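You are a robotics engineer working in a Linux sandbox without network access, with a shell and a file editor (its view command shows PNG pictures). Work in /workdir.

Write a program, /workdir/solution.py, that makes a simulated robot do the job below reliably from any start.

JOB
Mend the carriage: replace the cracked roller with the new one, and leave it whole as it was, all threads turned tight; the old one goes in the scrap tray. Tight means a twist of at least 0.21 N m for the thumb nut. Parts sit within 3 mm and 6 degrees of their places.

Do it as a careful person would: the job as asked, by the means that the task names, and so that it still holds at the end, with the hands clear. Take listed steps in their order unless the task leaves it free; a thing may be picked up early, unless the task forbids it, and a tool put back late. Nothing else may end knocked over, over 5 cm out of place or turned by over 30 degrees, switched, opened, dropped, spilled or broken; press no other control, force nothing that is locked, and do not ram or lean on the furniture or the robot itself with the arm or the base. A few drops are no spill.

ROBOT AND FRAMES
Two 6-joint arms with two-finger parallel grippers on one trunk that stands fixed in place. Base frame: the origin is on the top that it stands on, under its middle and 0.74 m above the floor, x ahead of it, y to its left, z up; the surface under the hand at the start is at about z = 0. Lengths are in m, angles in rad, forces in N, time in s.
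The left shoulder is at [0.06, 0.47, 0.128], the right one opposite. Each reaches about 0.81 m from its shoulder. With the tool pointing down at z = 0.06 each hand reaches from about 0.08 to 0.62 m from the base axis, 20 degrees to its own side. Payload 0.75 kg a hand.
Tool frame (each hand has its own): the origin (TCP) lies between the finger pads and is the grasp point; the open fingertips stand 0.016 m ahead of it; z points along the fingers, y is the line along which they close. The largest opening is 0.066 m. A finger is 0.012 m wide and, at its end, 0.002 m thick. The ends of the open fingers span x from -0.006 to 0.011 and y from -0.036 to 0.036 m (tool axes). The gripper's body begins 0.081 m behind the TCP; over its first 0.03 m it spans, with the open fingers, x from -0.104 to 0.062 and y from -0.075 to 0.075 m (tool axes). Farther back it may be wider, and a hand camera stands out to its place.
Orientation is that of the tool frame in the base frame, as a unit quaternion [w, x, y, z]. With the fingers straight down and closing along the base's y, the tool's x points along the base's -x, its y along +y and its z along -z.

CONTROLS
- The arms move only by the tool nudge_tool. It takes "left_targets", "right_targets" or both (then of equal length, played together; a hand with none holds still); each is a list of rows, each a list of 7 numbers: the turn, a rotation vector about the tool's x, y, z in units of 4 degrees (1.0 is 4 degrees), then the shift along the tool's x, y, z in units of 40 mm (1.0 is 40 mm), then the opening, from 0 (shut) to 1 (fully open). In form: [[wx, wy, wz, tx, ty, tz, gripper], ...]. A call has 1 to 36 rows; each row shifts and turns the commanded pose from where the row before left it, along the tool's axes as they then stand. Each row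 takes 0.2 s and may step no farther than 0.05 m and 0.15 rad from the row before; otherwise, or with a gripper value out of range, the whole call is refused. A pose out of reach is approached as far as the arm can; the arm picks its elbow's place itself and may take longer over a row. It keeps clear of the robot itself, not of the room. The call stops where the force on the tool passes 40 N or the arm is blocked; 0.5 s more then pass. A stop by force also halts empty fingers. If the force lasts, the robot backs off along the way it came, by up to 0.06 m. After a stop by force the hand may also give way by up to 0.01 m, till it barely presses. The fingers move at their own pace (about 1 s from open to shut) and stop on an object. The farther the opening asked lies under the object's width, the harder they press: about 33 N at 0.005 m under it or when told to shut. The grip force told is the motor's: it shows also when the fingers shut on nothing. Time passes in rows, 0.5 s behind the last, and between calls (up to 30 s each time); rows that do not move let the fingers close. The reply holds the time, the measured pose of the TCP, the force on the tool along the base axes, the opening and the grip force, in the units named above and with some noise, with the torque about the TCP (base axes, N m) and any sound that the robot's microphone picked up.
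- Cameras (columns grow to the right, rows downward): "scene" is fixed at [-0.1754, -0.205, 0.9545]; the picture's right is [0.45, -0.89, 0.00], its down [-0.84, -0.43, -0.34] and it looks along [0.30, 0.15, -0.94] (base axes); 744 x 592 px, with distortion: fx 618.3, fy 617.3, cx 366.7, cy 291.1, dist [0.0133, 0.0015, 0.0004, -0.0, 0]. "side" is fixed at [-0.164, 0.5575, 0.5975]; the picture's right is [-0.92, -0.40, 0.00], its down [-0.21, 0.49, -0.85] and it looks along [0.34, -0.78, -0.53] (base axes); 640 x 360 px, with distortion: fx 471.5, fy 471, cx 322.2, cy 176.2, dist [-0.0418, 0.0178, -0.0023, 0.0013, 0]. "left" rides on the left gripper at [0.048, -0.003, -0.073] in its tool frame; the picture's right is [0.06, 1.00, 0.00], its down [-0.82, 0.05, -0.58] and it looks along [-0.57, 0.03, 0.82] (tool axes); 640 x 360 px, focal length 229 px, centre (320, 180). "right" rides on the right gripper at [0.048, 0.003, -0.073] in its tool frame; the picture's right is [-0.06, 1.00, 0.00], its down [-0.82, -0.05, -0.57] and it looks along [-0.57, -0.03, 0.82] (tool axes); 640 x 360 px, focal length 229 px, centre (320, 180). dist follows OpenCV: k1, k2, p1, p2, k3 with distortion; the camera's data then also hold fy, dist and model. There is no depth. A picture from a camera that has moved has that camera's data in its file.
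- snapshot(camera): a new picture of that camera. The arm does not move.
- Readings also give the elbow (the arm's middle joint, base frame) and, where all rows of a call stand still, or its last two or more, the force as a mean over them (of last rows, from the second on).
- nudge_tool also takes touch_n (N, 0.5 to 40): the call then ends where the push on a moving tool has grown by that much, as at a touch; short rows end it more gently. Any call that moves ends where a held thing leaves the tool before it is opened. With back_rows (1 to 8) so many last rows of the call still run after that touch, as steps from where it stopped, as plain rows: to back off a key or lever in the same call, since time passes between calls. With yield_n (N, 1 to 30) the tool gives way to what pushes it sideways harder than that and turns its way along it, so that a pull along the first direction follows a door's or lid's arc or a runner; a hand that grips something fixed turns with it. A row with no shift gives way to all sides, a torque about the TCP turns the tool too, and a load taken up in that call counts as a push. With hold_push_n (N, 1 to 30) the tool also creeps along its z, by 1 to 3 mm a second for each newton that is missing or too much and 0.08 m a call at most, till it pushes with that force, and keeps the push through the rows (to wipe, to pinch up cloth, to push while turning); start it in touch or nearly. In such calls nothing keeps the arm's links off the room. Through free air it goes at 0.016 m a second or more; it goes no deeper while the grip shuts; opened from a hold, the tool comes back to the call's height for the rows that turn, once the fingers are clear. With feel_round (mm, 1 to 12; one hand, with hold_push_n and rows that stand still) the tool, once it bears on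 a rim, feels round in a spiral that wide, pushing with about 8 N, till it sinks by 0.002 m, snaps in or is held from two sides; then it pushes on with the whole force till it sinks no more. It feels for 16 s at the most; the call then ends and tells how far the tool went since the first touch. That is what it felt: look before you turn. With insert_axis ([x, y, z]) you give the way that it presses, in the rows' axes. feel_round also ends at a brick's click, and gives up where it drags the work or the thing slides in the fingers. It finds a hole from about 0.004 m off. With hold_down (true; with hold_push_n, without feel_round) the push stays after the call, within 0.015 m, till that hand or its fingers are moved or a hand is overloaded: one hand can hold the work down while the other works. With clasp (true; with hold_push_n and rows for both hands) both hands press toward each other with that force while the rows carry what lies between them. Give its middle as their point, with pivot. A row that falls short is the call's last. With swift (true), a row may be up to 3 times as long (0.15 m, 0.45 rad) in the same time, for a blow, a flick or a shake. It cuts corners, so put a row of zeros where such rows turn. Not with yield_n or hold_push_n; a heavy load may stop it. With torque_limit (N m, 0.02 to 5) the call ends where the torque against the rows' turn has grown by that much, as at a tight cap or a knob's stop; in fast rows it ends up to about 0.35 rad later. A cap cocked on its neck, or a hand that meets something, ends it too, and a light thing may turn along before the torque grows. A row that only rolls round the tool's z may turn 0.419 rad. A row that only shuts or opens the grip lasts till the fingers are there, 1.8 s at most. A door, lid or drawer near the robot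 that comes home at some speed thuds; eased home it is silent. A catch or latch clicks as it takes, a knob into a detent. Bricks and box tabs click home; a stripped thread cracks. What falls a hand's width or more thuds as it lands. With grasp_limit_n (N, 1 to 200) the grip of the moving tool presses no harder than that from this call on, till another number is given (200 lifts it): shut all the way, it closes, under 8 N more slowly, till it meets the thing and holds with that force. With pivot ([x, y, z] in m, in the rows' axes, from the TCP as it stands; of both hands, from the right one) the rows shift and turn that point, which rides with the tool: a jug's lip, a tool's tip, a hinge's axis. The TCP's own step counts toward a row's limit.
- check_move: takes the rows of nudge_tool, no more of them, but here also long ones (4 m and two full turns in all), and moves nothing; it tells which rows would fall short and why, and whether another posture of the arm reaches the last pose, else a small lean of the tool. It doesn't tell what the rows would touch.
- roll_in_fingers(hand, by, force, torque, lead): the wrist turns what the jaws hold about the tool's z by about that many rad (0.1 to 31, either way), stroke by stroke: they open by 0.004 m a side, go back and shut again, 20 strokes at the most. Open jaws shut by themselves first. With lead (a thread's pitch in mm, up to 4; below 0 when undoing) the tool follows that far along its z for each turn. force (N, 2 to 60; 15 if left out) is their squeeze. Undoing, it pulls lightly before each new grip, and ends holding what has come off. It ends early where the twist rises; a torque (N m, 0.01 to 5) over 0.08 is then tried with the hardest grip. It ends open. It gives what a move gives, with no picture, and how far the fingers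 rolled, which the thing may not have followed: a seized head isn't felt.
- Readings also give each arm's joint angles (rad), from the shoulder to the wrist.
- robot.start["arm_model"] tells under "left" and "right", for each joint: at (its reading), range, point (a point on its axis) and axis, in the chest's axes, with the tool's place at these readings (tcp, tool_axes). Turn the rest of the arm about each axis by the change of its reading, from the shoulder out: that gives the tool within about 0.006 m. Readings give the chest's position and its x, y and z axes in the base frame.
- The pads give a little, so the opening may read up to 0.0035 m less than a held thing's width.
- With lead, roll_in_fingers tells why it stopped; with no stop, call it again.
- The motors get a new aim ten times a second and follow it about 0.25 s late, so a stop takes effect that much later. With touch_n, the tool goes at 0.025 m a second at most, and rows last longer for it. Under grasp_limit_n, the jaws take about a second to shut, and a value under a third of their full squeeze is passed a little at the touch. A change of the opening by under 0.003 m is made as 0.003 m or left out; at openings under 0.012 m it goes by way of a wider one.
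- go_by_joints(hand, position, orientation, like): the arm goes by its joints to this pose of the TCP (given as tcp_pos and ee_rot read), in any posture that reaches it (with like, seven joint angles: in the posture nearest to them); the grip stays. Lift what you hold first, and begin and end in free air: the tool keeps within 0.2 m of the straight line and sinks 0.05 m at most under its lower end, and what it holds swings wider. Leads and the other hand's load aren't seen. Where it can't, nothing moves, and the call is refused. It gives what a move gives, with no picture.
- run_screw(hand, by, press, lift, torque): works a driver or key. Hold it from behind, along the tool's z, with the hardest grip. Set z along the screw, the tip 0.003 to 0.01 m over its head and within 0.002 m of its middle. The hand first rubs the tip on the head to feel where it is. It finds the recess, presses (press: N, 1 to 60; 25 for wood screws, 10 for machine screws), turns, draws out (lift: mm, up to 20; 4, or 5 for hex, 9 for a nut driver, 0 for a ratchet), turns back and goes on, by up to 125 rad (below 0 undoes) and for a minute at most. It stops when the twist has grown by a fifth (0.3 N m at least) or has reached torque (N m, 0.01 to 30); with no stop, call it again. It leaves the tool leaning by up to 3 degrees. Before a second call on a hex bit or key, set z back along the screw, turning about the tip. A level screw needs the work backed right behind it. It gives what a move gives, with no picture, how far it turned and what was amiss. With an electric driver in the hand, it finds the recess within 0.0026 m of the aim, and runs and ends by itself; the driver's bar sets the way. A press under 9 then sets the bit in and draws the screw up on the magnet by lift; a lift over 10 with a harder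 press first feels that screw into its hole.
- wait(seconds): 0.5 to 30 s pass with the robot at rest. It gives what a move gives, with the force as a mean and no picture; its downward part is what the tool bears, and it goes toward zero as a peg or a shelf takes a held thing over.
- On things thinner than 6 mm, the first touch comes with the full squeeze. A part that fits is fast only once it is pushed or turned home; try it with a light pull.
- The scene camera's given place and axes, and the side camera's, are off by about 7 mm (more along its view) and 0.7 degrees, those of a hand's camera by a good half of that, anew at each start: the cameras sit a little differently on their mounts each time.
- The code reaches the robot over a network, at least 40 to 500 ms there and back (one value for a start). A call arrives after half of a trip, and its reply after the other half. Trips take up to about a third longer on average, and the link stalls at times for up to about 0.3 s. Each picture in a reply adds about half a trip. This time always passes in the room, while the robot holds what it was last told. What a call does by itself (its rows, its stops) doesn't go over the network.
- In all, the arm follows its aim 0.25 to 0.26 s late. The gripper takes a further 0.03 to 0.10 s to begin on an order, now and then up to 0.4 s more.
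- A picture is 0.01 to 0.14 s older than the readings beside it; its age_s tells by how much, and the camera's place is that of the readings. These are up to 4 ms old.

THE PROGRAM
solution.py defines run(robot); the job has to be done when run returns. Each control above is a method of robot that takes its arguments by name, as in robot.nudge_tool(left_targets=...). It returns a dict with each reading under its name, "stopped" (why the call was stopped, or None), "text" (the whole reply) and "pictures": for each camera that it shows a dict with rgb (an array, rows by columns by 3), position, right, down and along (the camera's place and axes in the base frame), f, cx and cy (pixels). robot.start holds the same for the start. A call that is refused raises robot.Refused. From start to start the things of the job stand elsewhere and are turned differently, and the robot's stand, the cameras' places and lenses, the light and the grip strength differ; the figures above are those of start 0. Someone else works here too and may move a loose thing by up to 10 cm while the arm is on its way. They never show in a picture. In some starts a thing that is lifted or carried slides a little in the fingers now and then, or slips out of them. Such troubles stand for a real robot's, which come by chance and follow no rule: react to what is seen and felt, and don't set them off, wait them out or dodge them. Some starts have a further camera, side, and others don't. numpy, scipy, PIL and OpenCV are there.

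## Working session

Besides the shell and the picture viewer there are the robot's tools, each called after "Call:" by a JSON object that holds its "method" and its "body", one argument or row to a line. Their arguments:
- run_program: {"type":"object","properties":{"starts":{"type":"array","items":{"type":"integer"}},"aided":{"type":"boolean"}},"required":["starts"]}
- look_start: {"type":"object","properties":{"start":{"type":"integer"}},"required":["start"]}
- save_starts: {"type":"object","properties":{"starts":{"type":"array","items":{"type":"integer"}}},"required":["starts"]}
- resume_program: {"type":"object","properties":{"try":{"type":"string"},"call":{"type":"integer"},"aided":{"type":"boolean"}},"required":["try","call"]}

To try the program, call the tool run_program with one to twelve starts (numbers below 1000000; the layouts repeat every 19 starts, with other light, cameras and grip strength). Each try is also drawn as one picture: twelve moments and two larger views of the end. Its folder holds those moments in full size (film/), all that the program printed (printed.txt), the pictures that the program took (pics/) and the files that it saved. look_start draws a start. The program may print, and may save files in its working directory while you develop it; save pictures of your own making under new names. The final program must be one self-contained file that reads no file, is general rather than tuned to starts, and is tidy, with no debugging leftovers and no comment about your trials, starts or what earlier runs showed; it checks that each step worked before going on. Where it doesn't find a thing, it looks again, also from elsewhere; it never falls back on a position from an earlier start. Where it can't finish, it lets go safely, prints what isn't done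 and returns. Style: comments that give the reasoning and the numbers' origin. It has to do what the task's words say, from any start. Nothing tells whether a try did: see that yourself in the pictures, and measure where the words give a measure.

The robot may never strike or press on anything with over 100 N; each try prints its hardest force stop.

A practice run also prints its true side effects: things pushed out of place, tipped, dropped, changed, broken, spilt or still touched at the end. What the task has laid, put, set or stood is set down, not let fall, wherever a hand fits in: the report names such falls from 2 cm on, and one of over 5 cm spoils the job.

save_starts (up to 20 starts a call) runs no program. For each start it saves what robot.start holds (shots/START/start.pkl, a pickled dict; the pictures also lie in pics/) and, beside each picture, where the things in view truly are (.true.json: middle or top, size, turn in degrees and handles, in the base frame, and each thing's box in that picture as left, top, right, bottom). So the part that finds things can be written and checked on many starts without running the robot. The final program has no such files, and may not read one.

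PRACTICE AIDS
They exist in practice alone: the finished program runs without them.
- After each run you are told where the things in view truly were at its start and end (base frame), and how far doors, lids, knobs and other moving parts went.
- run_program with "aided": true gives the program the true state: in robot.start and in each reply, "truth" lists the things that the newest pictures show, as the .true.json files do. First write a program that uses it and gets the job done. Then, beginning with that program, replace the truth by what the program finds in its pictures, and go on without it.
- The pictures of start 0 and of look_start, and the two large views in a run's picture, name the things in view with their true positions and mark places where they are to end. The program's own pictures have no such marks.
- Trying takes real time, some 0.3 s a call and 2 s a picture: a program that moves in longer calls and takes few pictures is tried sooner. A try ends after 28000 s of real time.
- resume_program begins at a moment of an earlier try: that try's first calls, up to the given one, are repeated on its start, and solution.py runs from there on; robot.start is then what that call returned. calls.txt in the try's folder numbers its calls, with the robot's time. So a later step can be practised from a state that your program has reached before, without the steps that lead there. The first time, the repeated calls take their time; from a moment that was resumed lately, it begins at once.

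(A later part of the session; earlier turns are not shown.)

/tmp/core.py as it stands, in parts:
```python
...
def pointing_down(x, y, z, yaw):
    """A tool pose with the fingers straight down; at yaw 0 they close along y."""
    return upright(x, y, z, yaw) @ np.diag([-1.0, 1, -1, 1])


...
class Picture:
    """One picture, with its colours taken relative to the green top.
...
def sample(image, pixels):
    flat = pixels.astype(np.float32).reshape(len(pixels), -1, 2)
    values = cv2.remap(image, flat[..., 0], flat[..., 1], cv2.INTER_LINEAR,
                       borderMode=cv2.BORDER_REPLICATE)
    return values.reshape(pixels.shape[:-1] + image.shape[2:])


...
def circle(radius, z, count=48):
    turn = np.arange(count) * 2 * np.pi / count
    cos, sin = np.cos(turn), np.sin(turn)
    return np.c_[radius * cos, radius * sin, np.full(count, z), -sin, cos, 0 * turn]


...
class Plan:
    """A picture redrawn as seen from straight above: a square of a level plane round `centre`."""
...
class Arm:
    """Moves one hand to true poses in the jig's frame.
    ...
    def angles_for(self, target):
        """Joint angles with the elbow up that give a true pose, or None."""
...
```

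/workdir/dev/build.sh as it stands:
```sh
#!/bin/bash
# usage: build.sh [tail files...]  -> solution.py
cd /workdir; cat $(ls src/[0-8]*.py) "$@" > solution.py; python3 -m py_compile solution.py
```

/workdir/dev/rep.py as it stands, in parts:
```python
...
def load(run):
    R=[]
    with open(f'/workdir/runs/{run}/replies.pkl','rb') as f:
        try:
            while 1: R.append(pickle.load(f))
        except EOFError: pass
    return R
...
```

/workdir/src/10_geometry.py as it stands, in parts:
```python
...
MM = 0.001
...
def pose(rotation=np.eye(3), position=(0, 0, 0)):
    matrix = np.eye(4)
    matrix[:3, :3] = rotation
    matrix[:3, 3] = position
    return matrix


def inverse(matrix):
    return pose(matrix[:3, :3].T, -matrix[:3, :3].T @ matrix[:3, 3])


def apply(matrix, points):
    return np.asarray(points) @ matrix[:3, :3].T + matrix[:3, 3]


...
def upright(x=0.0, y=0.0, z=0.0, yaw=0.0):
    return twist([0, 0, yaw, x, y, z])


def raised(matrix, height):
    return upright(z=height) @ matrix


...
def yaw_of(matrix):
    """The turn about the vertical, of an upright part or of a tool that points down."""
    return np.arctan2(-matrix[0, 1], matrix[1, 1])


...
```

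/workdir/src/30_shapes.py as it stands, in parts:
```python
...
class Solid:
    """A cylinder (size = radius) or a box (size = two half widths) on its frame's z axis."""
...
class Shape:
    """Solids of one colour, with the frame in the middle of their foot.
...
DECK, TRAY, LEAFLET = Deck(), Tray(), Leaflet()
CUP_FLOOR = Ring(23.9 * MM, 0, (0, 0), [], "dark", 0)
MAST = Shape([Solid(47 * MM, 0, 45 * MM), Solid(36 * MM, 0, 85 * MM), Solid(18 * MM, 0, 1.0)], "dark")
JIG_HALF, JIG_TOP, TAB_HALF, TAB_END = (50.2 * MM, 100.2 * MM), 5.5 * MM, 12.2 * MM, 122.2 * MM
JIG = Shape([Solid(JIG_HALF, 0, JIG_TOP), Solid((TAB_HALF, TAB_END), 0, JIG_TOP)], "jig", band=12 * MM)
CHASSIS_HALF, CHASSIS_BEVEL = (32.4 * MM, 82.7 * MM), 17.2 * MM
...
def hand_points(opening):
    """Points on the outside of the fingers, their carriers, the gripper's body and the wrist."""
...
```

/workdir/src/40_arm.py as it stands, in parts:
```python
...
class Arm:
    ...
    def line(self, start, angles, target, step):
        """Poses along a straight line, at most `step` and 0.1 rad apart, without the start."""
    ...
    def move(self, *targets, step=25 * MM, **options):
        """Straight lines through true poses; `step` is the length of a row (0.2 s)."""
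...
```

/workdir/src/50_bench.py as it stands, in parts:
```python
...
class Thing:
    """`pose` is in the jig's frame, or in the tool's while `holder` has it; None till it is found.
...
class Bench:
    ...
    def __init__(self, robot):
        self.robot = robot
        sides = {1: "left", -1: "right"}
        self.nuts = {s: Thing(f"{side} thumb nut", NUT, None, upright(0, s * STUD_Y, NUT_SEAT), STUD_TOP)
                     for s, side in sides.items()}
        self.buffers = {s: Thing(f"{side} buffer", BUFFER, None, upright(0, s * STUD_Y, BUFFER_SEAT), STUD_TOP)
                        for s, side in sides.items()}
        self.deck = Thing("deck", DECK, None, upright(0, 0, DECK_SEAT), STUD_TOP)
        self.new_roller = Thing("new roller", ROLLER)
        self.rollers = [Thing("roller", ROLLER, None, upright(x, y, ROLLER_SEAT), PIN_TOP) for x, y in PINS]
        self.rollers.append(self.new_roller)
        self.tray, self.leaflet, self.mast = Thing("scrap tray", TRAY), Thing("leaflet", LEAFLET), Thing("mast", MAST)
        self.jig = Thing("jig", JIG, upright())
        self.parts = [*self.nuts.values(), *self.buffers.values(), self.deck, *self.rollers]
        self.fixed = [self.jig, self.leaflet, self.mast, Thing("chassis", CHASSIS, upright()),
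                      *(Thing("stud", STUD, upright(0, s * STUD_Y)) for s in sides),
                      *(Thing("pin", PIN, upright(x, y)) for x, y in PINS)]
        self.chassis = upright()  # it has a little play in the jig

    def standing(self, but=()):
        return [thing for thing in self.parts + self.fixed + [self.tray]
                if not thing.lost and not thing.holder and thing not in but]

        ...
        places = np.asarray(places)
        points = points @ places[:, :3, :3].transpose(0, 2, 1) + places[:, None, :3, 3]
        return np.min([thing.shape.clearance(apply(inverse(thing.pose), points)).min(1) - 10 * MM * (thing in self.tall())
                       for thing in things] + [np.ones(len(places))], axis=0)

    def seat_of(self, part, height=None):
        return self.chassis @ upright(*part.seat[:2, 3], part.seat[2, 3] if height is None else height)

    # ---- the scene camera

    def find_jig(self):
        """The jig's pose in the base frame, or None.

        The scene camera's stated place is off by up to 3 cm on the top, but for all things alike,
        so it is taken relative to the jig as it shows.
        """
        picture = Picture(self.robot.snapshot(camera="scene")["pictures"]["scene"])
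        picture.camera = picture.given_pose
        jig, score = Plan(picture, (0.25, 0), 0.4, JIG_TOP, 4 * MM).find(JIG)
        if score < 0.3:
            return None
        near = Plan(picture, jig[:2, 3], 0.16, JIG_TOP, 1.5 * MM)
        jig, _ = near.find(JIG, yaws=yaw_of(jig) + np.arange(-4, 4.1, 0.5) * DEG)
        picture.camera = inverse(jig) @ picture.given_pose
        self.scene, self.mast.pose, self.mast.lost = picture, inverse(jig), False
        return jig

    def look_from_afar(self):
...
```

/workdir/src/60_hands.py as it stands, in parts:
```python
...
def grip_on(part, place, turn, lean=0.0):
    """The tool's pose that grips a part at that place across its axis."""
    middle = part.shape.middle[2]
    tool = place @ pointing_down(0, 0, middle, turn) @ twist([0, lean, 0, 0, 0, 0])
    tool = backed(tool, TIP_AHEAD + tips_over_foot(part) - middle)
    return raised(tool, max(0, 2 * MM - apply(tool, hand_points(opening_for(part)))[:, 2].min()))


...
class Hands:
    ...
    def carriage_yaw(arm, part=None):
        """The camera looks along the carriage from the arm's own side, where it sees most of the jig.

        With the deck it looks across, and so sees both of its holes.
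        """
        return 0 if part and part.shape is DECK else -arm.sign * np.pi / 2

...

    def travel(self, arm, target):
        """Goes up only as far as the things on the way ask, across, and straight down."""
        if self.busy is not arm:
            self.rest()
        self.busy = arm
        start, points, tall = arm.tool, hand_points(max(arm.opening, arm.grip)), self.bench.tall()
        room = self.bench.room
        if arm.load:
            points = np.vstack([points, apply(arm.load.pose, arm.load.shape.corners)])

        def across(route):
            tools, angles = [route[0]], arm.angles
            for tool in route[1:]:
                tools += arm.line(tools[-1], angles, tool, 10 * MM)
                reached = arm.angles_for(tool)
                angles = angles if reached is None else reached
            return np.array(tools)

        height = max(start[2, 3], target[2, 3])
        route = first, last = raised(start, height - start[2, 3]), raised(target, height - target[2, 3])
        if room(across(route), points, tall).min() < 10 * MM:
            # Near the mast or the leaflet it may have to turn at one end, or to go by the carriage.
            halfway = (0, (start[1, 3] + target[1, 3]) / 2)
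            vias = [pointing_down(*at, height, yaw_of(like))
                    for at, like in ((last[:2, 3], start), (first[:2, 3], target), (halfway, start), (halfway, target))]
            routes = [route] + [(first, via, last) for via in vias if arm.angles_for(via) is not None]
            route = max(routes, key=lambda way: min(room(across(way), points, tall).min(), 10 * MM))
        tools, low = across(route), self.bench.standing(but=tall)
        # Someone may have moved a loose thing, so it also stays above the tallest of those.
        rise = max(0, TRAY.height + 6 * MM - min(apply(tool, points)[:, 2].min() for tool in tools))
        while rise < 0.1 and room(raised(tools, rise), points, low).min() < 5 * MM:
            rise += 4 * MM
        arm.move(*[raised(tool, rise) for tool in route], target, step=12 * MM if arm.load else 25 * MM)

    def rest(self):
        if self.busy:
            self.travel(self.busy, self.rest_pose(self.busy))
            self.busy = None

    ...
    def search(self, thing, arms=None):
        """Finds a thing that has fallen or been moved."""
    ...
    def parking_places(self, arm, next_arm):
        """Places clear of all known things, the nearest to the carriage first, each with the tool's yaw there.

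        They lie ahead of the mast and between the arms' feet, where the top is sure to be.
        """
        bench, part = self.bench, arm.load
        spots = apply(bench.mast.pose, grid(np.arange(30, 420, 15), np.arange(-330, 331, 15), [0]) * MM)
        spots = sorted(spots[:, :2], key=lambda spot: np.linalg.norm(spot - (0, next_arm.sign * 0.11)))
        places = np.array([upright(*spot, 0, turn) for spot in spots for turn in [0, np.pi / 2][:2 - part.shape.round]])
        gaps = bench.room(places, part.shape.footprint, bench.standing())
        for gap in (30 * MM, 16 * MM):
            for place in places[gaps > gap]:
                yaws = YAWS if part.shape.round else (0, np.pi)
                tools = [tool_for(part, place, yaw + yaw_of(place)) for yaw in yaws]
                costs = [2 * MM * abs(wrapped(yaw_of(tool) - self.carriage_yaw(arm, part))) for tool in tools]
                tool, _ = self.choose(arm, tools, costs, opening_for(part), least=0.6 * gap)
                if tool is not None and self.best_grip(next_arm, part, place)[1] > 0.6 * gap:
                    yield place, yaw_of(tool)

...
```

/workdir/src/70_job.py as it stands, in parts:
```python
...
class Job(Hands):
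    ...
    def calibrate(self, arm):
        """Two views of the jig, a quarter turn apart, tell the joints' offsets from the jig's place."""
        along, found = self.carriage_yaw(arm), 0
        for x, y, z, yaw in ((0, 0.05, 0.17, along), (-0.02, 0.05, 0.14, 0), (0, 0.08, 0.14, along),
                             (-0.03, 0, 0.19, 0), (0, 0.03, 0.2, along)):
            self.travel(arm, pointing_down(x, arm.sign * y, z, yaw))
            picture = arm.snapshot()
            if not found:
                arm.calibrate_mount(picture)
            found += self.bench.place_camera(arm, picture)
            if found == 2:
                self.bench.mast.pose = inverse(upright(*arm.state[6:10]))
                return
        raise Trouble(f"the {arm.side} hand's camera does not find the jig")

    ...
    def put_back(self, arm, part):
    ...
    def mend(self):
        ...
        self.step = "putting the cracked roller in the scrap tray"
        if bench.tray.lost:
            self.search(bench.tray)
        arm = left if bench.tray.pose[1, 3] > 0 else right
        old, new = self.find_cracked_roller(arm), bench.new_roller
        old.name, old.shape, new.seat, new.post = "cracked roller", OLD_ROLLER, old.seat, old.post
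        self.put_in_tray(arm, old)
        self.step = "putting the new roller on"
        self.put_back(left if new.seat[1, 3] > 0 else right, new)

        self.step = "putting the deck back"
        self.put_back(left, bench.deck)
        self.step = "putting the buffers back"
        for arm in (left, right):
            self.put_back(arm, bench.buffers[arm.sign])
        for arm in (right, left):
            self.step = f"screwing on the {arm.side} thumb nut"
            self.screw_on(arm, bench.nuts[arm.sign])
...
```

```bash
cd /workdir && (python3 dev/fake.py 1 2 3 4 6 7 8 9 > /tmp/f1.txt 2>&1 &) ; python3 dev/fake.py 10 11 13 14 15 16 17 18 > /tmp/f2.txt 2>&1; sleep 5; cat /tmp/f1.txt /tmp/f2.txt | sed 's/  */ /g' | cut -c1-330
```

```text
1 DONE call 356 sim 679.1000000000134 real 13 cpu 14 right [ -41.4 -163.6 ]1.57 right [ 3.2 -209. ]1.57 left [ 21.4 165.8]-1.5 left [-53.7 151.5]-1.5 left [-129.1 107.1 ]0.0 right [ 103. -305. 4.]0.52 [' [-2.08 2.72]', ' [-2.79 2.01]']
2 DONE call 360 sim 686.1000000000147 real 13 cpu 26 right [ 40.6 -161.9 ]1.57 right [ -4.8 -206.5 ]1.57 left [ -1.5 168.5]-1.5 left [ 73.3 152.9]-1.5 left [-106.9 124.4 ]0.00 right [-125. -287. 4.]0.78 [' [-2.16 2.64]', ' [-2.7 2.1]']
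3 DONE call 360 sim 689.9000000000152 real 13 cpu 39 right [ 3. -167. 0.]1.57 right [ 78. -167.7 ]2.35 left [ 50.8 147.6]-1.5 left [-39.1 163.3]-1.5 left [-114.5 119. ]0.00 right [ -71. -245. 4.]1.04 [' [-2.11 2.69]', ' [-2.74 2.06]']
4 FAILED Trouble('the left arm cannot reach [-0.08 -0.14 0.22]') call 198 sim 403.1999999999887 real 11 cpu 50 right [ -16. -171. 0.]1.83 right [ 89. -141. 0.]1.57 left [ -1. 174. 0.]-1.5 left [ 74. 144. 0.]-1.5 left [-106. 129. 0.]0.00 right [ 70. -263. 4.]0.26 left [ -76. -141. 0.]-2.0 [' [-2.12 2.68]', ' [-2.79 2.01]']
 File "/workdir/solution.py", line 1354, in take
 File "/workdir/solution.py", line 1324, in hover_over
 File "/workdir/solution.py", line 1210, in travel
 File "/workdir/solution.py", line 1243, in rest
 File "/workdir/solution.py", line 1239, in travel
 File "/workdir/solution.py", line 779, in move
6 DONE call 360 sim 688.3000000000151 real 14 cpu 64 right [ -37.5 -188.5 ]1.57 right [ 82.5 -143.5 ]1.30 left [ 7.5 171.5]-1.5 left [-67.5 156.5]-1.3 left [ -7.5 246.5]-1.5 right [-146. -113. 4.]0.52 [' [-2.01 2.79]', ' [-2.71 2.09]']
7 DONE call 388 sim 713.3000000000184 real 14 cpu 77 right [ -29.5 -163. ]1.57 right [ 45.5 -178. ]2.35 left [ 0.5 167. ]-1.5 left [-74.5 152. ]-1.5 left [-14.5 242. ]1.57 right [ 133. -290. 4.]0.78 [' [-0.44 2.66]', ' [-2.74 2.06]']
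8 DONE call 360 sim 689.9000000000152 real 14 cpu 91 right [ 19.1 -165.7 ]1.57 right [ -55.8 -150. ]1.04 left [-23.1 164.7]-1.5 left [ 51.9 164.1]-1.5 left [-113.5 120.5 ]0.00 right [ 13. -329. 4.]0.26 [' [-2.15 2.65]', ' [-2.72 2.08]']
9 DONE call 361 sim 699.0000000000167 real 15 cpu 105 right [ 17.5 -170.7 ]2.09 right [ 77.8 -141.2 ]-3.1 left [-39.6 159.9]-1.5 left [ 50.4 159.1]-1.5 left [ 6. 234.5]-1.5 right [ 109. -371. 4.]0.26 [' [-2.12 2.68]', ' [-2.69 2.11]']
10 DONE call 357 sim 682.2000000000139 real 13 cpu 13 right [ -41.4 -159.6 ]1.57 right [ 48.6 -160.4 ]1.57 left [ 6.5 169.9]-1.5 left [-68.6 155.6]-1.5 left [ 7.1 244.9]-1.5 right [ 106. -374. 4.]2.35 [' [-2.08 2.72]', ' [-2.79 2.01]']
11 DONE call 360 sim 690.7000000000154 real 13 cpu 26 right [ 34.1 -161.3 ]1.57 right [ -55.9 -160.5 ]1.57 left [ 7. 168.9]-1.5 left [-68.2 154.6]-1.5 left [ 7.6 243.9]-1.5 right [ -92. -305. 4.]2.35 [' [-2.12 2.68]', ' [-2.68 2.12]']
13 FAILED Trouble('the left arm cannot reach [-0.11 -0.13 0.22]') call 199 sim 405.69999999998856 real 11 cpu 37 right [ -51. -148. 0.]1.57 right [ 99. -103. 0.]2.09 left [ -6. 167. 0.]-1.5 left [ 69. 152. 0.]-1.5 left [-111. 107. 0.]0.00 right [ 37. -239. 4.]1.57 left [-111. -133. 0.]-0.7 [' [-2.09 2.71]', ' [-2.78 2.02]']
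 File "/workdir/solution.py", line 1354, in take
 File "/workdir/solution.py", line 1324, in hover_over
 File "/workdir/solution.py", line 1210, in travel
 File "/workdir/solution.py", line 1243, in rest
 File "/workdir/solution.py", line 1239, in travel
 File "/workdir/solution.py", line 779, in move
14 DONE call 360 sim 692.1000000000155 real 13 cpu 50 right [ 49.5 -158. ]2.61 right [ 109.5 -113. ]1.83 left [-40.5 157. ]-1.5 left [ 49.5 157. ]-1.5 left [ 4.5 232. ]-1.5 right [ -59. -206. 4.]2.61 [' [-2.07 2.73]', ' [-2.7 2.1]']
15 DONE call 361 sim 697.8000000000167 real 14 cpu 64 right [ -2.5 -174.5 ]1.57 right [-107. -113.6 ]1.83 left [ 0.5 170.5]-1.5 left [-74.6 156.2]-1.3 left [-13.9 245.6]-1.5 right [-128. -227. 4.]2.87 [' [-2.03 2.77]', ' [-2.69 2.11]']
16 FAILED Trouble('the right arm cannot reach [ 0.11 -0.03 0.22]') call 84 sim 177.29999999999876 real 9 cpu 73 right [ 107.9 -103.1 ]-3.1 right [107.2 -28.1]2.87 [' [-2.13 2.67]']
 File "/workdir/solution.py", line 1644, in unscrew
 File "/workdir/solution.py", line 1313, in hover_over
 File "/workdir/solution.py", line 1210, in travel
 File "/workdir/solution.py", line 1243, in rest
 File "/workdir/solution.py", line 1239, in travel
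 File "/workdir/solution.py", line 779, in move
17 DONE call 396 sim 718.9000000000199 real 14 cpu 87 right [ -47.2 -148.9 ]1.57 right [ 102.4 -102.6 ]2.09 left [ -5. 166.5]-1.5 left [ 70.2 152.1]-1.5 left [ -5.6 241.5]-1.5 right [ 103. -251. 4.]2.61 [' [-2.2 2.6]', ' [-0.69 2.21]']
18 DONE call 356 sim 682.1000000000139 real 15 cpu 101 right [ -4. -169.5 ]1.57 right [ 71.1 -155.1 ]1.57 left [ -1. 175.5]-1.5 left [-76.2 146.2]-1.5 left [-151.5 116.8 ]0.0 right [ 25. -317. 4.]2.87 [' [-2.13 2.67]', ' [-2.74 2.06]']
```

```bash
cd /workdir && cat src/[1-5]*.py > /tmp/core.py && python3 - <<'E'
import sys,pickle; sys.path.insert(0,'/tmp')
from core import *
class R: start=pickle.load(open('shots/0/start.pkl','rb'))
a=Arm(R,'left')
print(a.limits)
for z in (0.02,0.06,0.1,0.13,0.17,0.22):
    ok=[r for r in np.arange(0.05,0.75,0.01) if a.angles_for(pointing_down(0.06+r*0.5,0.47-r*0.866,z,-1.0)) is not None]
    print(z,min(ok),max(ok))
E
```

```text
[[-3.05433  3.05433]
 [-1.81514  1.22173]
 [ 0.03491  3.10669]
 [-3.05433  3.05433]
 [-1.8326   2.19911]
 [-3.05433  3.05433]]
0.02 0.13 0.5900000000000002
0.06 0.09000000000000001 0.5800000000000002
0.1 0.05 0.5700000000000002
0.13 0.05 0.5600000000000002
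0.17 0.05 0.5500000000000002
0.22 0.05 0.5200000000000001
```

```bash
cd /workdir && python3 - <<'E'
p='src/60_hands.py'; s=open(p).read()
old=s[s.index("    def travel("):s.index("    def rest(self):")]
new='''    def travel(self, arm, target):
        """Goes up only as far as the things on the way ask, across, and straight down."""
        if self.busy is not arm:
            self.rest()
        self.busy, bench = arm, self.bench
        start, points, tall = arm.tool, hand_points(max(arm.opening, arm.grip)), bench.tall()
        if arm.load:
            points = np.vstack([points, apply(arm.load.pose, arm.load.shape.corners)])

        def room(route, things):
            """Someone may have moved a loose thing, so it also keeps above the tallest of those."""
            tools, angles = [route[0]], arm.angles
            for tool in route[1:]:
                tools += arm.line(tools[-1], angles, tool, 10 * MM)
                reached = arm.angles_for(tool)
                angles = angles if reached is None else reached
            above = min(apply(tool, points)[:, 2].min() for tool in tools) - TRAY.height
            return min(bench.room(tools, points, things).min(), above, 10 * MM)

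        def lifted(route):
            low = bench.standing(but=tall)
            for height in np.arange(0.04, 0.18, 6 * MM):
                way = [raised(tool, max(0, height - tool[2, 3])) for tool in route]
                if room(way, low) > 5 * MM:
                    break
            return way

        route = lifted([start, target])
        if room(route, tall) < 5 * MM:
            # Near the mast or the leaflet it may have to turn at one end, or to go by the carriage.
            halfway = (0, (start[1, 3] + target[1, 3]) / 2)
            vias = [pointing_down(*at, (start[2, 3] + target[2, 3]) / 2, yaw_of(like))
                    for at, like in ((target[:2, 3], start), (start[:2, 3], target), (halfway, start), (halfway, target))]
            routes = [route] + [lifted([start, via, target]) for via in vias if arm.angles_for(via) is not None]
            route = max(routes, key=lambda way: min(room(way, tall), 5 * MM))
        arm.move(*route, target, step=12 * MM if arm.load else 25 * MM)

'''
s=s.replace(old,new)
s=s.replace("""        spots = sorted(spots[:, :2], key=lambda spot: np.linalg.norm(spot - (0, next_arm.sign * 0.11)))
""","""        spots = sorted(spots[:, :2], key=lambda spot: np.linalg.norm(spot - (-0.02, (arm.sign + next_arm.sign) * 0.09)))
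""")
open(p,'w').write(s)
p='src/70_job.py'; s=open(p).read()
s=s.replace("""        self.put_back(left if new.seat[1, 3] > 0 else right, new)
""","""        if new.lost:
            self.search(new)
        able = [arm for arm in (left, right) if arm.angles_for(raised(grip_on(new, new.seat, self.carriage_yaw(arm)), 0.15)) is not None]
        self.put_back(max(able or [arm], key=lambda arm: arm.sign * new.pose[1, 3]), new)
""")
open(p,'w').write(s)
E
dev/build.sh dev/devtools.py; (python3 dev/fake.py 0 1 2 3 4 5 6 7 8 > /tmp/f1.txt 2>&1 &) ; python3 dev/fake.py 9 10 11 13 14 15 16 17 18 > /tmp/f2.txt 2>&1; sleep 5; cat /tmp/f1.txt /tmp/f2.txt | sed 's/  */ /g' | cut -c1-330
```

```text
0 DONE call 358 sim 681.9000000000137 real 15 cpu 16 right [ -18.6 -180.3 ]1.57 right [ -64. -225. 0.]1.57 left [-15.4 179.6]-1.5 left [-60. 225. 0.]-1.5 left [ 60.1 239. ]3.14 right [ -86. -371. 4.]2.35 [' [-2.1 2.7]', ' [-2.77 2.03]']
1 DONE call 356 sim 668.9000000000116 real 16 cpu 31 right [ -26.6 -178.8 ]1.57 right [ -72. -223.4 ]1.57 left [-23.4 181.2]-1.5 left [ 22. 225.8]-1.5 left [-98.2 211.9]0.00 right [ 103. -305. 4.]0.52 [' [-2.08 2.72]', ' [-2.79 2.01]']
2 DONE call 356 sim 666.3000000000111 real 15 cpu 46 right [ -4.5 -176.5 ]1.57 right [ -35.1 -236.2 ]1.04 left [-16.4 183.7]-1.5 left [-76.7 154.2]-1.8 left [-15.7 258.6]-1.5 right [-125. -287. 4.]0.78 [' [-2.16 2.64]', ' [-2.7 2.1]']
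3 DONE call 356 sim 667.7000000000114 real 15 cpu 60 right [ -12. -166.9 ]1.04 right [ 47.8 -197.4 ]1.83 left [-23.9 178.2]-1.5 left [ 21.4 222.8]-1.5 left [-98.7 208.9]0.00 right [ -71. -245. 4.]1.04 [' [-2.11 2.69]', ' [-2.74 2.06]']
4 DONE call 356 sim 667.9000000000115 real 15 cpu 75 right [ -16. -171. 0.]1.83 right [ -61. -216. 0.]1.57 left [-16. 174. 0.]-1.5 left [-61. 219. 0.]-1.5 left [ 59. 234. 0.]-0.0 right [ 70. -263. 4.]0.26 [' [-2.12 2.68]', ' [-2.79 2.01]']
5 DONE call 385 sim 704.8000000000176 real 15 cpu 90 right [ -21.7 -183.1 ]1.57 right [ 37.8 -214.2 ]1.57 left [-15.4 176.8]-1.5 left [-59.6 222.6]-1.5 left [-135.1 193.9 ]0.00 right [ 70. -386. 4.]0.26 [' [-2.07 2.73]', ' [-2.67 0.73]']
6 DONE call 356 sim 666.9000000000112 real 14 cpu 104 right [ -37.5 -188.5 ]1.57 right [ -7.5 -248.5 ]1.57 left [-22.5 186.5]-1.5 left [ 22.5 231.5]-1.5 left [-97.5 216.5]0.00 right [-146. -113. 4.]0.52 [' [-2.01 2.79]', ' [-2.71 2.09]']
7 DONE call 389 sim 699.0000000000159 real 15 cpu 119 right [ -14.5 -178. ]1.57 right [ -59.5 -223. ]1.57 left [-14.5 182. ]-1.5 left [-74.5 152. ]-1.8 left [-14.5 257. ]1.57 right [ 133. -290. 4.]0.78 [' [-0.44 2.66]', ' [-2.74 2.06]']
8 DONE call 356 sim 670.5000000000118 real 15 cpu 134 right [ -26.1 -180.3 ]1.57 right [ 33.7 -210.8 ]1.57 left [-22.9 179.7]-1.5 left [ 22.5 224.3]-1.5 left [-97.7 210.4]0.00 right [ 13. -329. 4.]0.26 [' [-2.15 2.65]', ' [-2.72 2.08]']
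9 DONE call 357 sim 670.8000000000119 real 16 cpu 16 right [ 17.4 -185.7 ]2.09 right [ -87.2 -139.7 ]0.78 left [-24.5 174.7]-1.5 left [ 20.9 219.3]-1.5 left [-99.2 205.4]-0.0 right [ 109. -371. 4.]0.26 [' [-2.12 2.68]', ' [-2.69 2.11]']
10 DONE call 357 sim 670.0000000000117 real 15 cpu 31 right [ -26.5 -174.8 ]1.57 right [ 18.1 -220.2 ]1.57 left [-23.4 185.2]-1.5 left [ 22. 229.8]-1.5 left [-98.1 215.9]0.00 right [ 106. -374. 4.]2.35 [' [-2.08 2.72]', ' [-2.79 2.01]']
11 DONE call 360 sim 676.900000000013 real 15 cpu 45 right [ -26. -175.8 ]1.57 right [ 18.6 -221.2 ]1.57 left [-22.9 184.2]-1.5 left [ 22.5 228.8]-1.5 left [-97.6 214.9]0.00 right [ -92. -305. 4.]2.35 [' [-2.12 2.68]', ' [-2.68 2.12]']
13 DONE call 360 sim 678.3000000000133 real 14 cpu 59 right [ -51. -148. 0.]1.57 right [ -81. -208. 0.]1.04 left [-21. 182. 0.]-1.5 left [ 24. 227. 0.]-1.5 left [-96. 212. 0.]0.00 right [ 37. -239. 4.]1.57 [' [-2.09 2.71]', ' [-2.78 2.02]']
14 DONE call 360 sim 679.1000000000134 real 15 cpu 73 right [ 49.5 -173. ]2.09 right [ 34.5 -248. ]2.09 left [-25.5 187. ]-1.5 left [ 19.5 232. ]-1.5 left [-100.5 202. ]0.00 right [ -59. -206. 4.]2.61 [' [-2.07 2.73]', ' [-2.7 2.1]']
15 DONE call 357 sim 670.8000000000119 real 14 cpu 87 right [ -17.5 -174.4 ]1.83 right [ 27.1 -219.7 ]1.57 left [-14.4 185.6]-1.5 left [-74.6 156.2]-1.0 left [-13.7 260.6]-1.5 right [-128. -227. 4.]2.87 [' [-2.03 2.77]', ' [-2.69 2.11]']
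16 DONE call 356 sim 674.3000000000123 real 15 cpu 102 right [ -55.9 -239.5 ]1.57 right [ -25.4 -299.2 ]1.57 left [-14.6 180.9]-1.5 left [-60. 225.5]-1.5 left [ 59.9 241.5]0.0 right [ 61. -233. 4.]-2.8 [' [-2.13 2.67]', ' [-2.78 2.02]']
17 DONE call 392 sim 699.3000000000166 real 16 cpu 118 right [ -47.2 -148.9 ]1.57 right [ -91.8 -194.3 ]1.04 left [-20.1 181.3]-1.5 left [ 24.5 226.7]-1.5 left [-95.3 210.7]0.00 right [ 103. -251. 4.]2.61 [' [-2.2 2.6]', ' [-0.69 2.21]']
18 DONE call 356 sim 683.500000000014 real 15 cpu 133 right [ -19.1 -184.3 ]1.57 right [ -78.8 -153.8 ]-0.7 left [-16. 175.6]-1.5 left [-60.6 221. ]-1.5 left [-136. 176.7 ]0.00 right [ 25. -317. 4.]2.87 [' [-2.13 2.67]', ' [-2.74 2.06]']
```

```bash
cd /workdir && python3 - <<'E'
import sys,pickle; sys.path.insert(0,'/tmp')
from core import *
out=[]
for s in (5,1):
    st=pickle.load(open(f'shots/{s}/start.pkl','rb'))
    p=Picture(st['pictures']['scene']); p.camera=p.given_pose
    pl=Plan(p,(0.15,0),0.6,0,0.002)
    im=sample(p.rgb,pl.pixels)*pl.seen[...,None]
    im=np.ascontiguousarray(im[::-1,::-1,::-1].astype(np.uint8))
    def px(x,y): return int((0.6-y)/0.002),int((0.75-x)/0.002)
    for y in (-0.47,0.47):
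        for r in (0.1,0.125): cv2.circle(im,px(0.06,y),int(r/0.002),(0,0,255),1)
    cv2.circle(im,px(0,0),int(0.047/0.002),(0,0,255),1)
    out.append(im[130:480])
cv2.imwrite('view/plan.png',np.vstack(out))
E
```

```text
(no output)
```

View /workdir/view/plan.png

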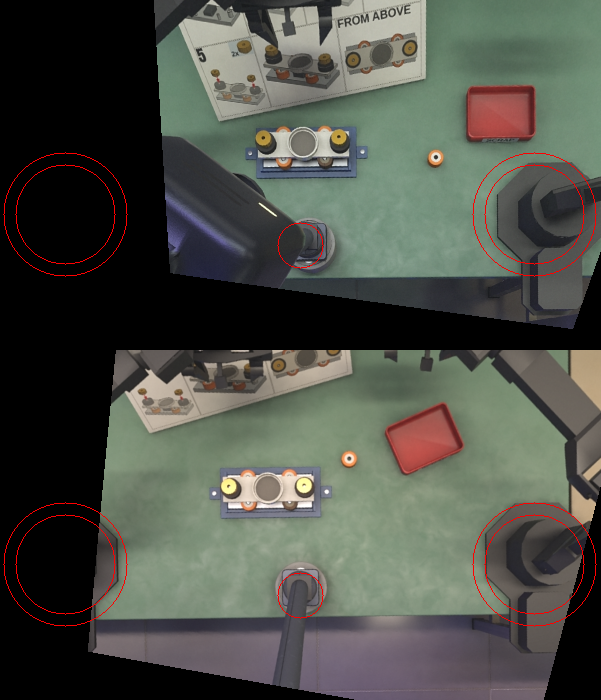

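```bash
cd /workdir && python3 - <<'E'
p='src/30_shapes.py'; s=open(p).read()
s=s.replace('''Solid(18 * MM, 0, 1.0)], "dark")
''','''Solid(18 * MM, 0, 1.0)], "dark")
ARM_FOOT = Shape([Solid(112 * MM, 0, 15 * MM), Solid(60 * MM, 0, 150 * MM)], "dark")
''')
open(p,'w').write(s)
p='src/50_bench.py'; s=open(p).read()
s=s.replace('''        self.jig = Thing("jig", JIG, upright())
''','''        self.jig, self.feet = Thing("jig", JIG, upright()), {s: Thing("arm's foot", ARM_FOOT) for s in sides}
''')
s=s.replace('''[self.jig, self.leaflet, self.mast, Thing("chassis"''','''[self.jig, self.leaflet, self.mast, *self.feet.values(), Thing("chassis"''')
s=s.replace('''        self.scene, self.mast.pose, self.mast.lost = picture, inverse(jig), False
        return jig
''','''        self.scene = picture
        self.place_robot(inverse(jig))
        return jig
''')
s=s.replace('''    # ---- the scene camera
''','''    def place_robot(self, base):
        """The mast stands at the base frame's origin, and the arms under their shoulders."""
        self.mast.pose, self.mast.lost = base, False
        for sign, foot in self.feet.items():
            foot.pose, foot.lost = base @ upright(0.06, sign * 0.47), False

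    # ---- the scene camera
''')
open(p,'w').write(s)
p='src/70_job.py'; s=open(p).read()
s=s.replace("self.bench.mast.pose = inverse(upright(*arm.state[6:10]))","self.bench.place_robot(inverse(upright(*arm.state[6:10])))")
open(p,'w').write(s)
E
dev/build.sh dev/devtools.py; (python3 dev/fake.py 0 1 3 5 > /tmp/f1.txt 2>&1 &) ; python3 dev/fake.py 4 7 15 16 > /tmp/f2.txt 2>&1; sleep 3; cat /tmp/f1.txt /tmp/f2.txt | sed 's/  */ /g' | cut -c1-330
```

```text
0 DONE call 362 sim 691.1000000000154 real 16 cpu 16 right [ -18.6 -180.3 ]1.57 right [ -64. -225. 0.]1.57 left [-15.4 179.6]-1.5 left [-60. 225. 0.]-1.5 left [ 60.1 239. ]3.14 right [ -86. -371. 4.]2.61 [' [-2.1 2.7]', ' [-2.77 2.03]']
1 DONE call 356 sim 668.5000000000116 real 15 cpu 30 right [ -26.6 -178.8 ]1.57 right [ -72. -223.4 ]1.57 left [-23.4 181.2]-1.5 left [ 22. 225.8]-1.5 left [-113.4 182. ]0.00 right [ 103. -305. 4.]0.52 [' [-2.08 2.72]', ' [-2.79 2.01]']
3 DONE call 356 sim 666.9000000000112 real 15 cpu 45 right [ -12. -166.9 ]1.04 right [ 47.8 -197.4 ]1.83 left [-23.9 178.2]-1.5 left [ 21.4 222.8]-1.5 left [-113.9 179. ]0.00 right [ -71. -245. 4.]1.04 [' [-2.11 2.69]', ' [-2.74 2.06]']
5 DONE call 385 sim 704.8000000000176 real 15 cpu 60 right [ -21.7 -183.1 ]1.57 right [ 37.8 -214.2 ]1.57 left [-15.4 176.8]-1.5 left [-59.6 222.6]-1.5 left [-135.1 193.9 ]0.00 right [ 70. -386. 4.]0.26 [' [-2.07 2.73]', ' [-2.67 0.73]']
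4 DONE call 356 sim 667.9000000000115 real 15 cpu 15 right [ -16. -171. 0.]1.83 right [ -61. -216. 0.]1.57 left [-16. 174. 0.]-1.5 left [-61. 219. 0.]-1.5 left [ 59. 234. 0.]-0.0 right [ 70. -263. 4.]0.26 [' [-2.12 2.68]', ' [-2.79 2.01]']
7 DONE call 389 sim 697.0000000000155 real 15 cpu 30 right [ -14.5 -178. ]1.57 right [ -59.5 -223. ]1.57 left [-14.5 182. ]-1.5 left [-74.5 152. ]-1.8 left [-149.5 182. ]-0.0 right [ 133. -290. 4.]0.78 [' [-0.44 2.66]', ' [-2.74 2.06]']
15 DONE call 357 sim 670.8000000000119 real 15 cpu 45 right [ -17.5 -174.4 ]1.83 right [ 27.1 -219.7 ]1.57 left [-14.4 185.6]-1.5 left [-74.6 156.2]-1.0 left [-13.7 260.6]-1.5 right [-128. -227. 4.]2.87 [' [-2.03 2.77]', ' [-2.69 2.11]']
16 DONE call 356 sim 674.3000000000123 real 15 cpu 59 right [ -55.9 -239.5 ]1.57 right [ -25.4 -299.2 ]1.57 left [-14.6 180.9]-1.5 left [-60. 225.5]-1.5 left [ 59.9 241.5]0.0 right [ 61. -233. 4.]-2.8 [' [-2.13 2.67]', ' [-2.78 2.02]']
```

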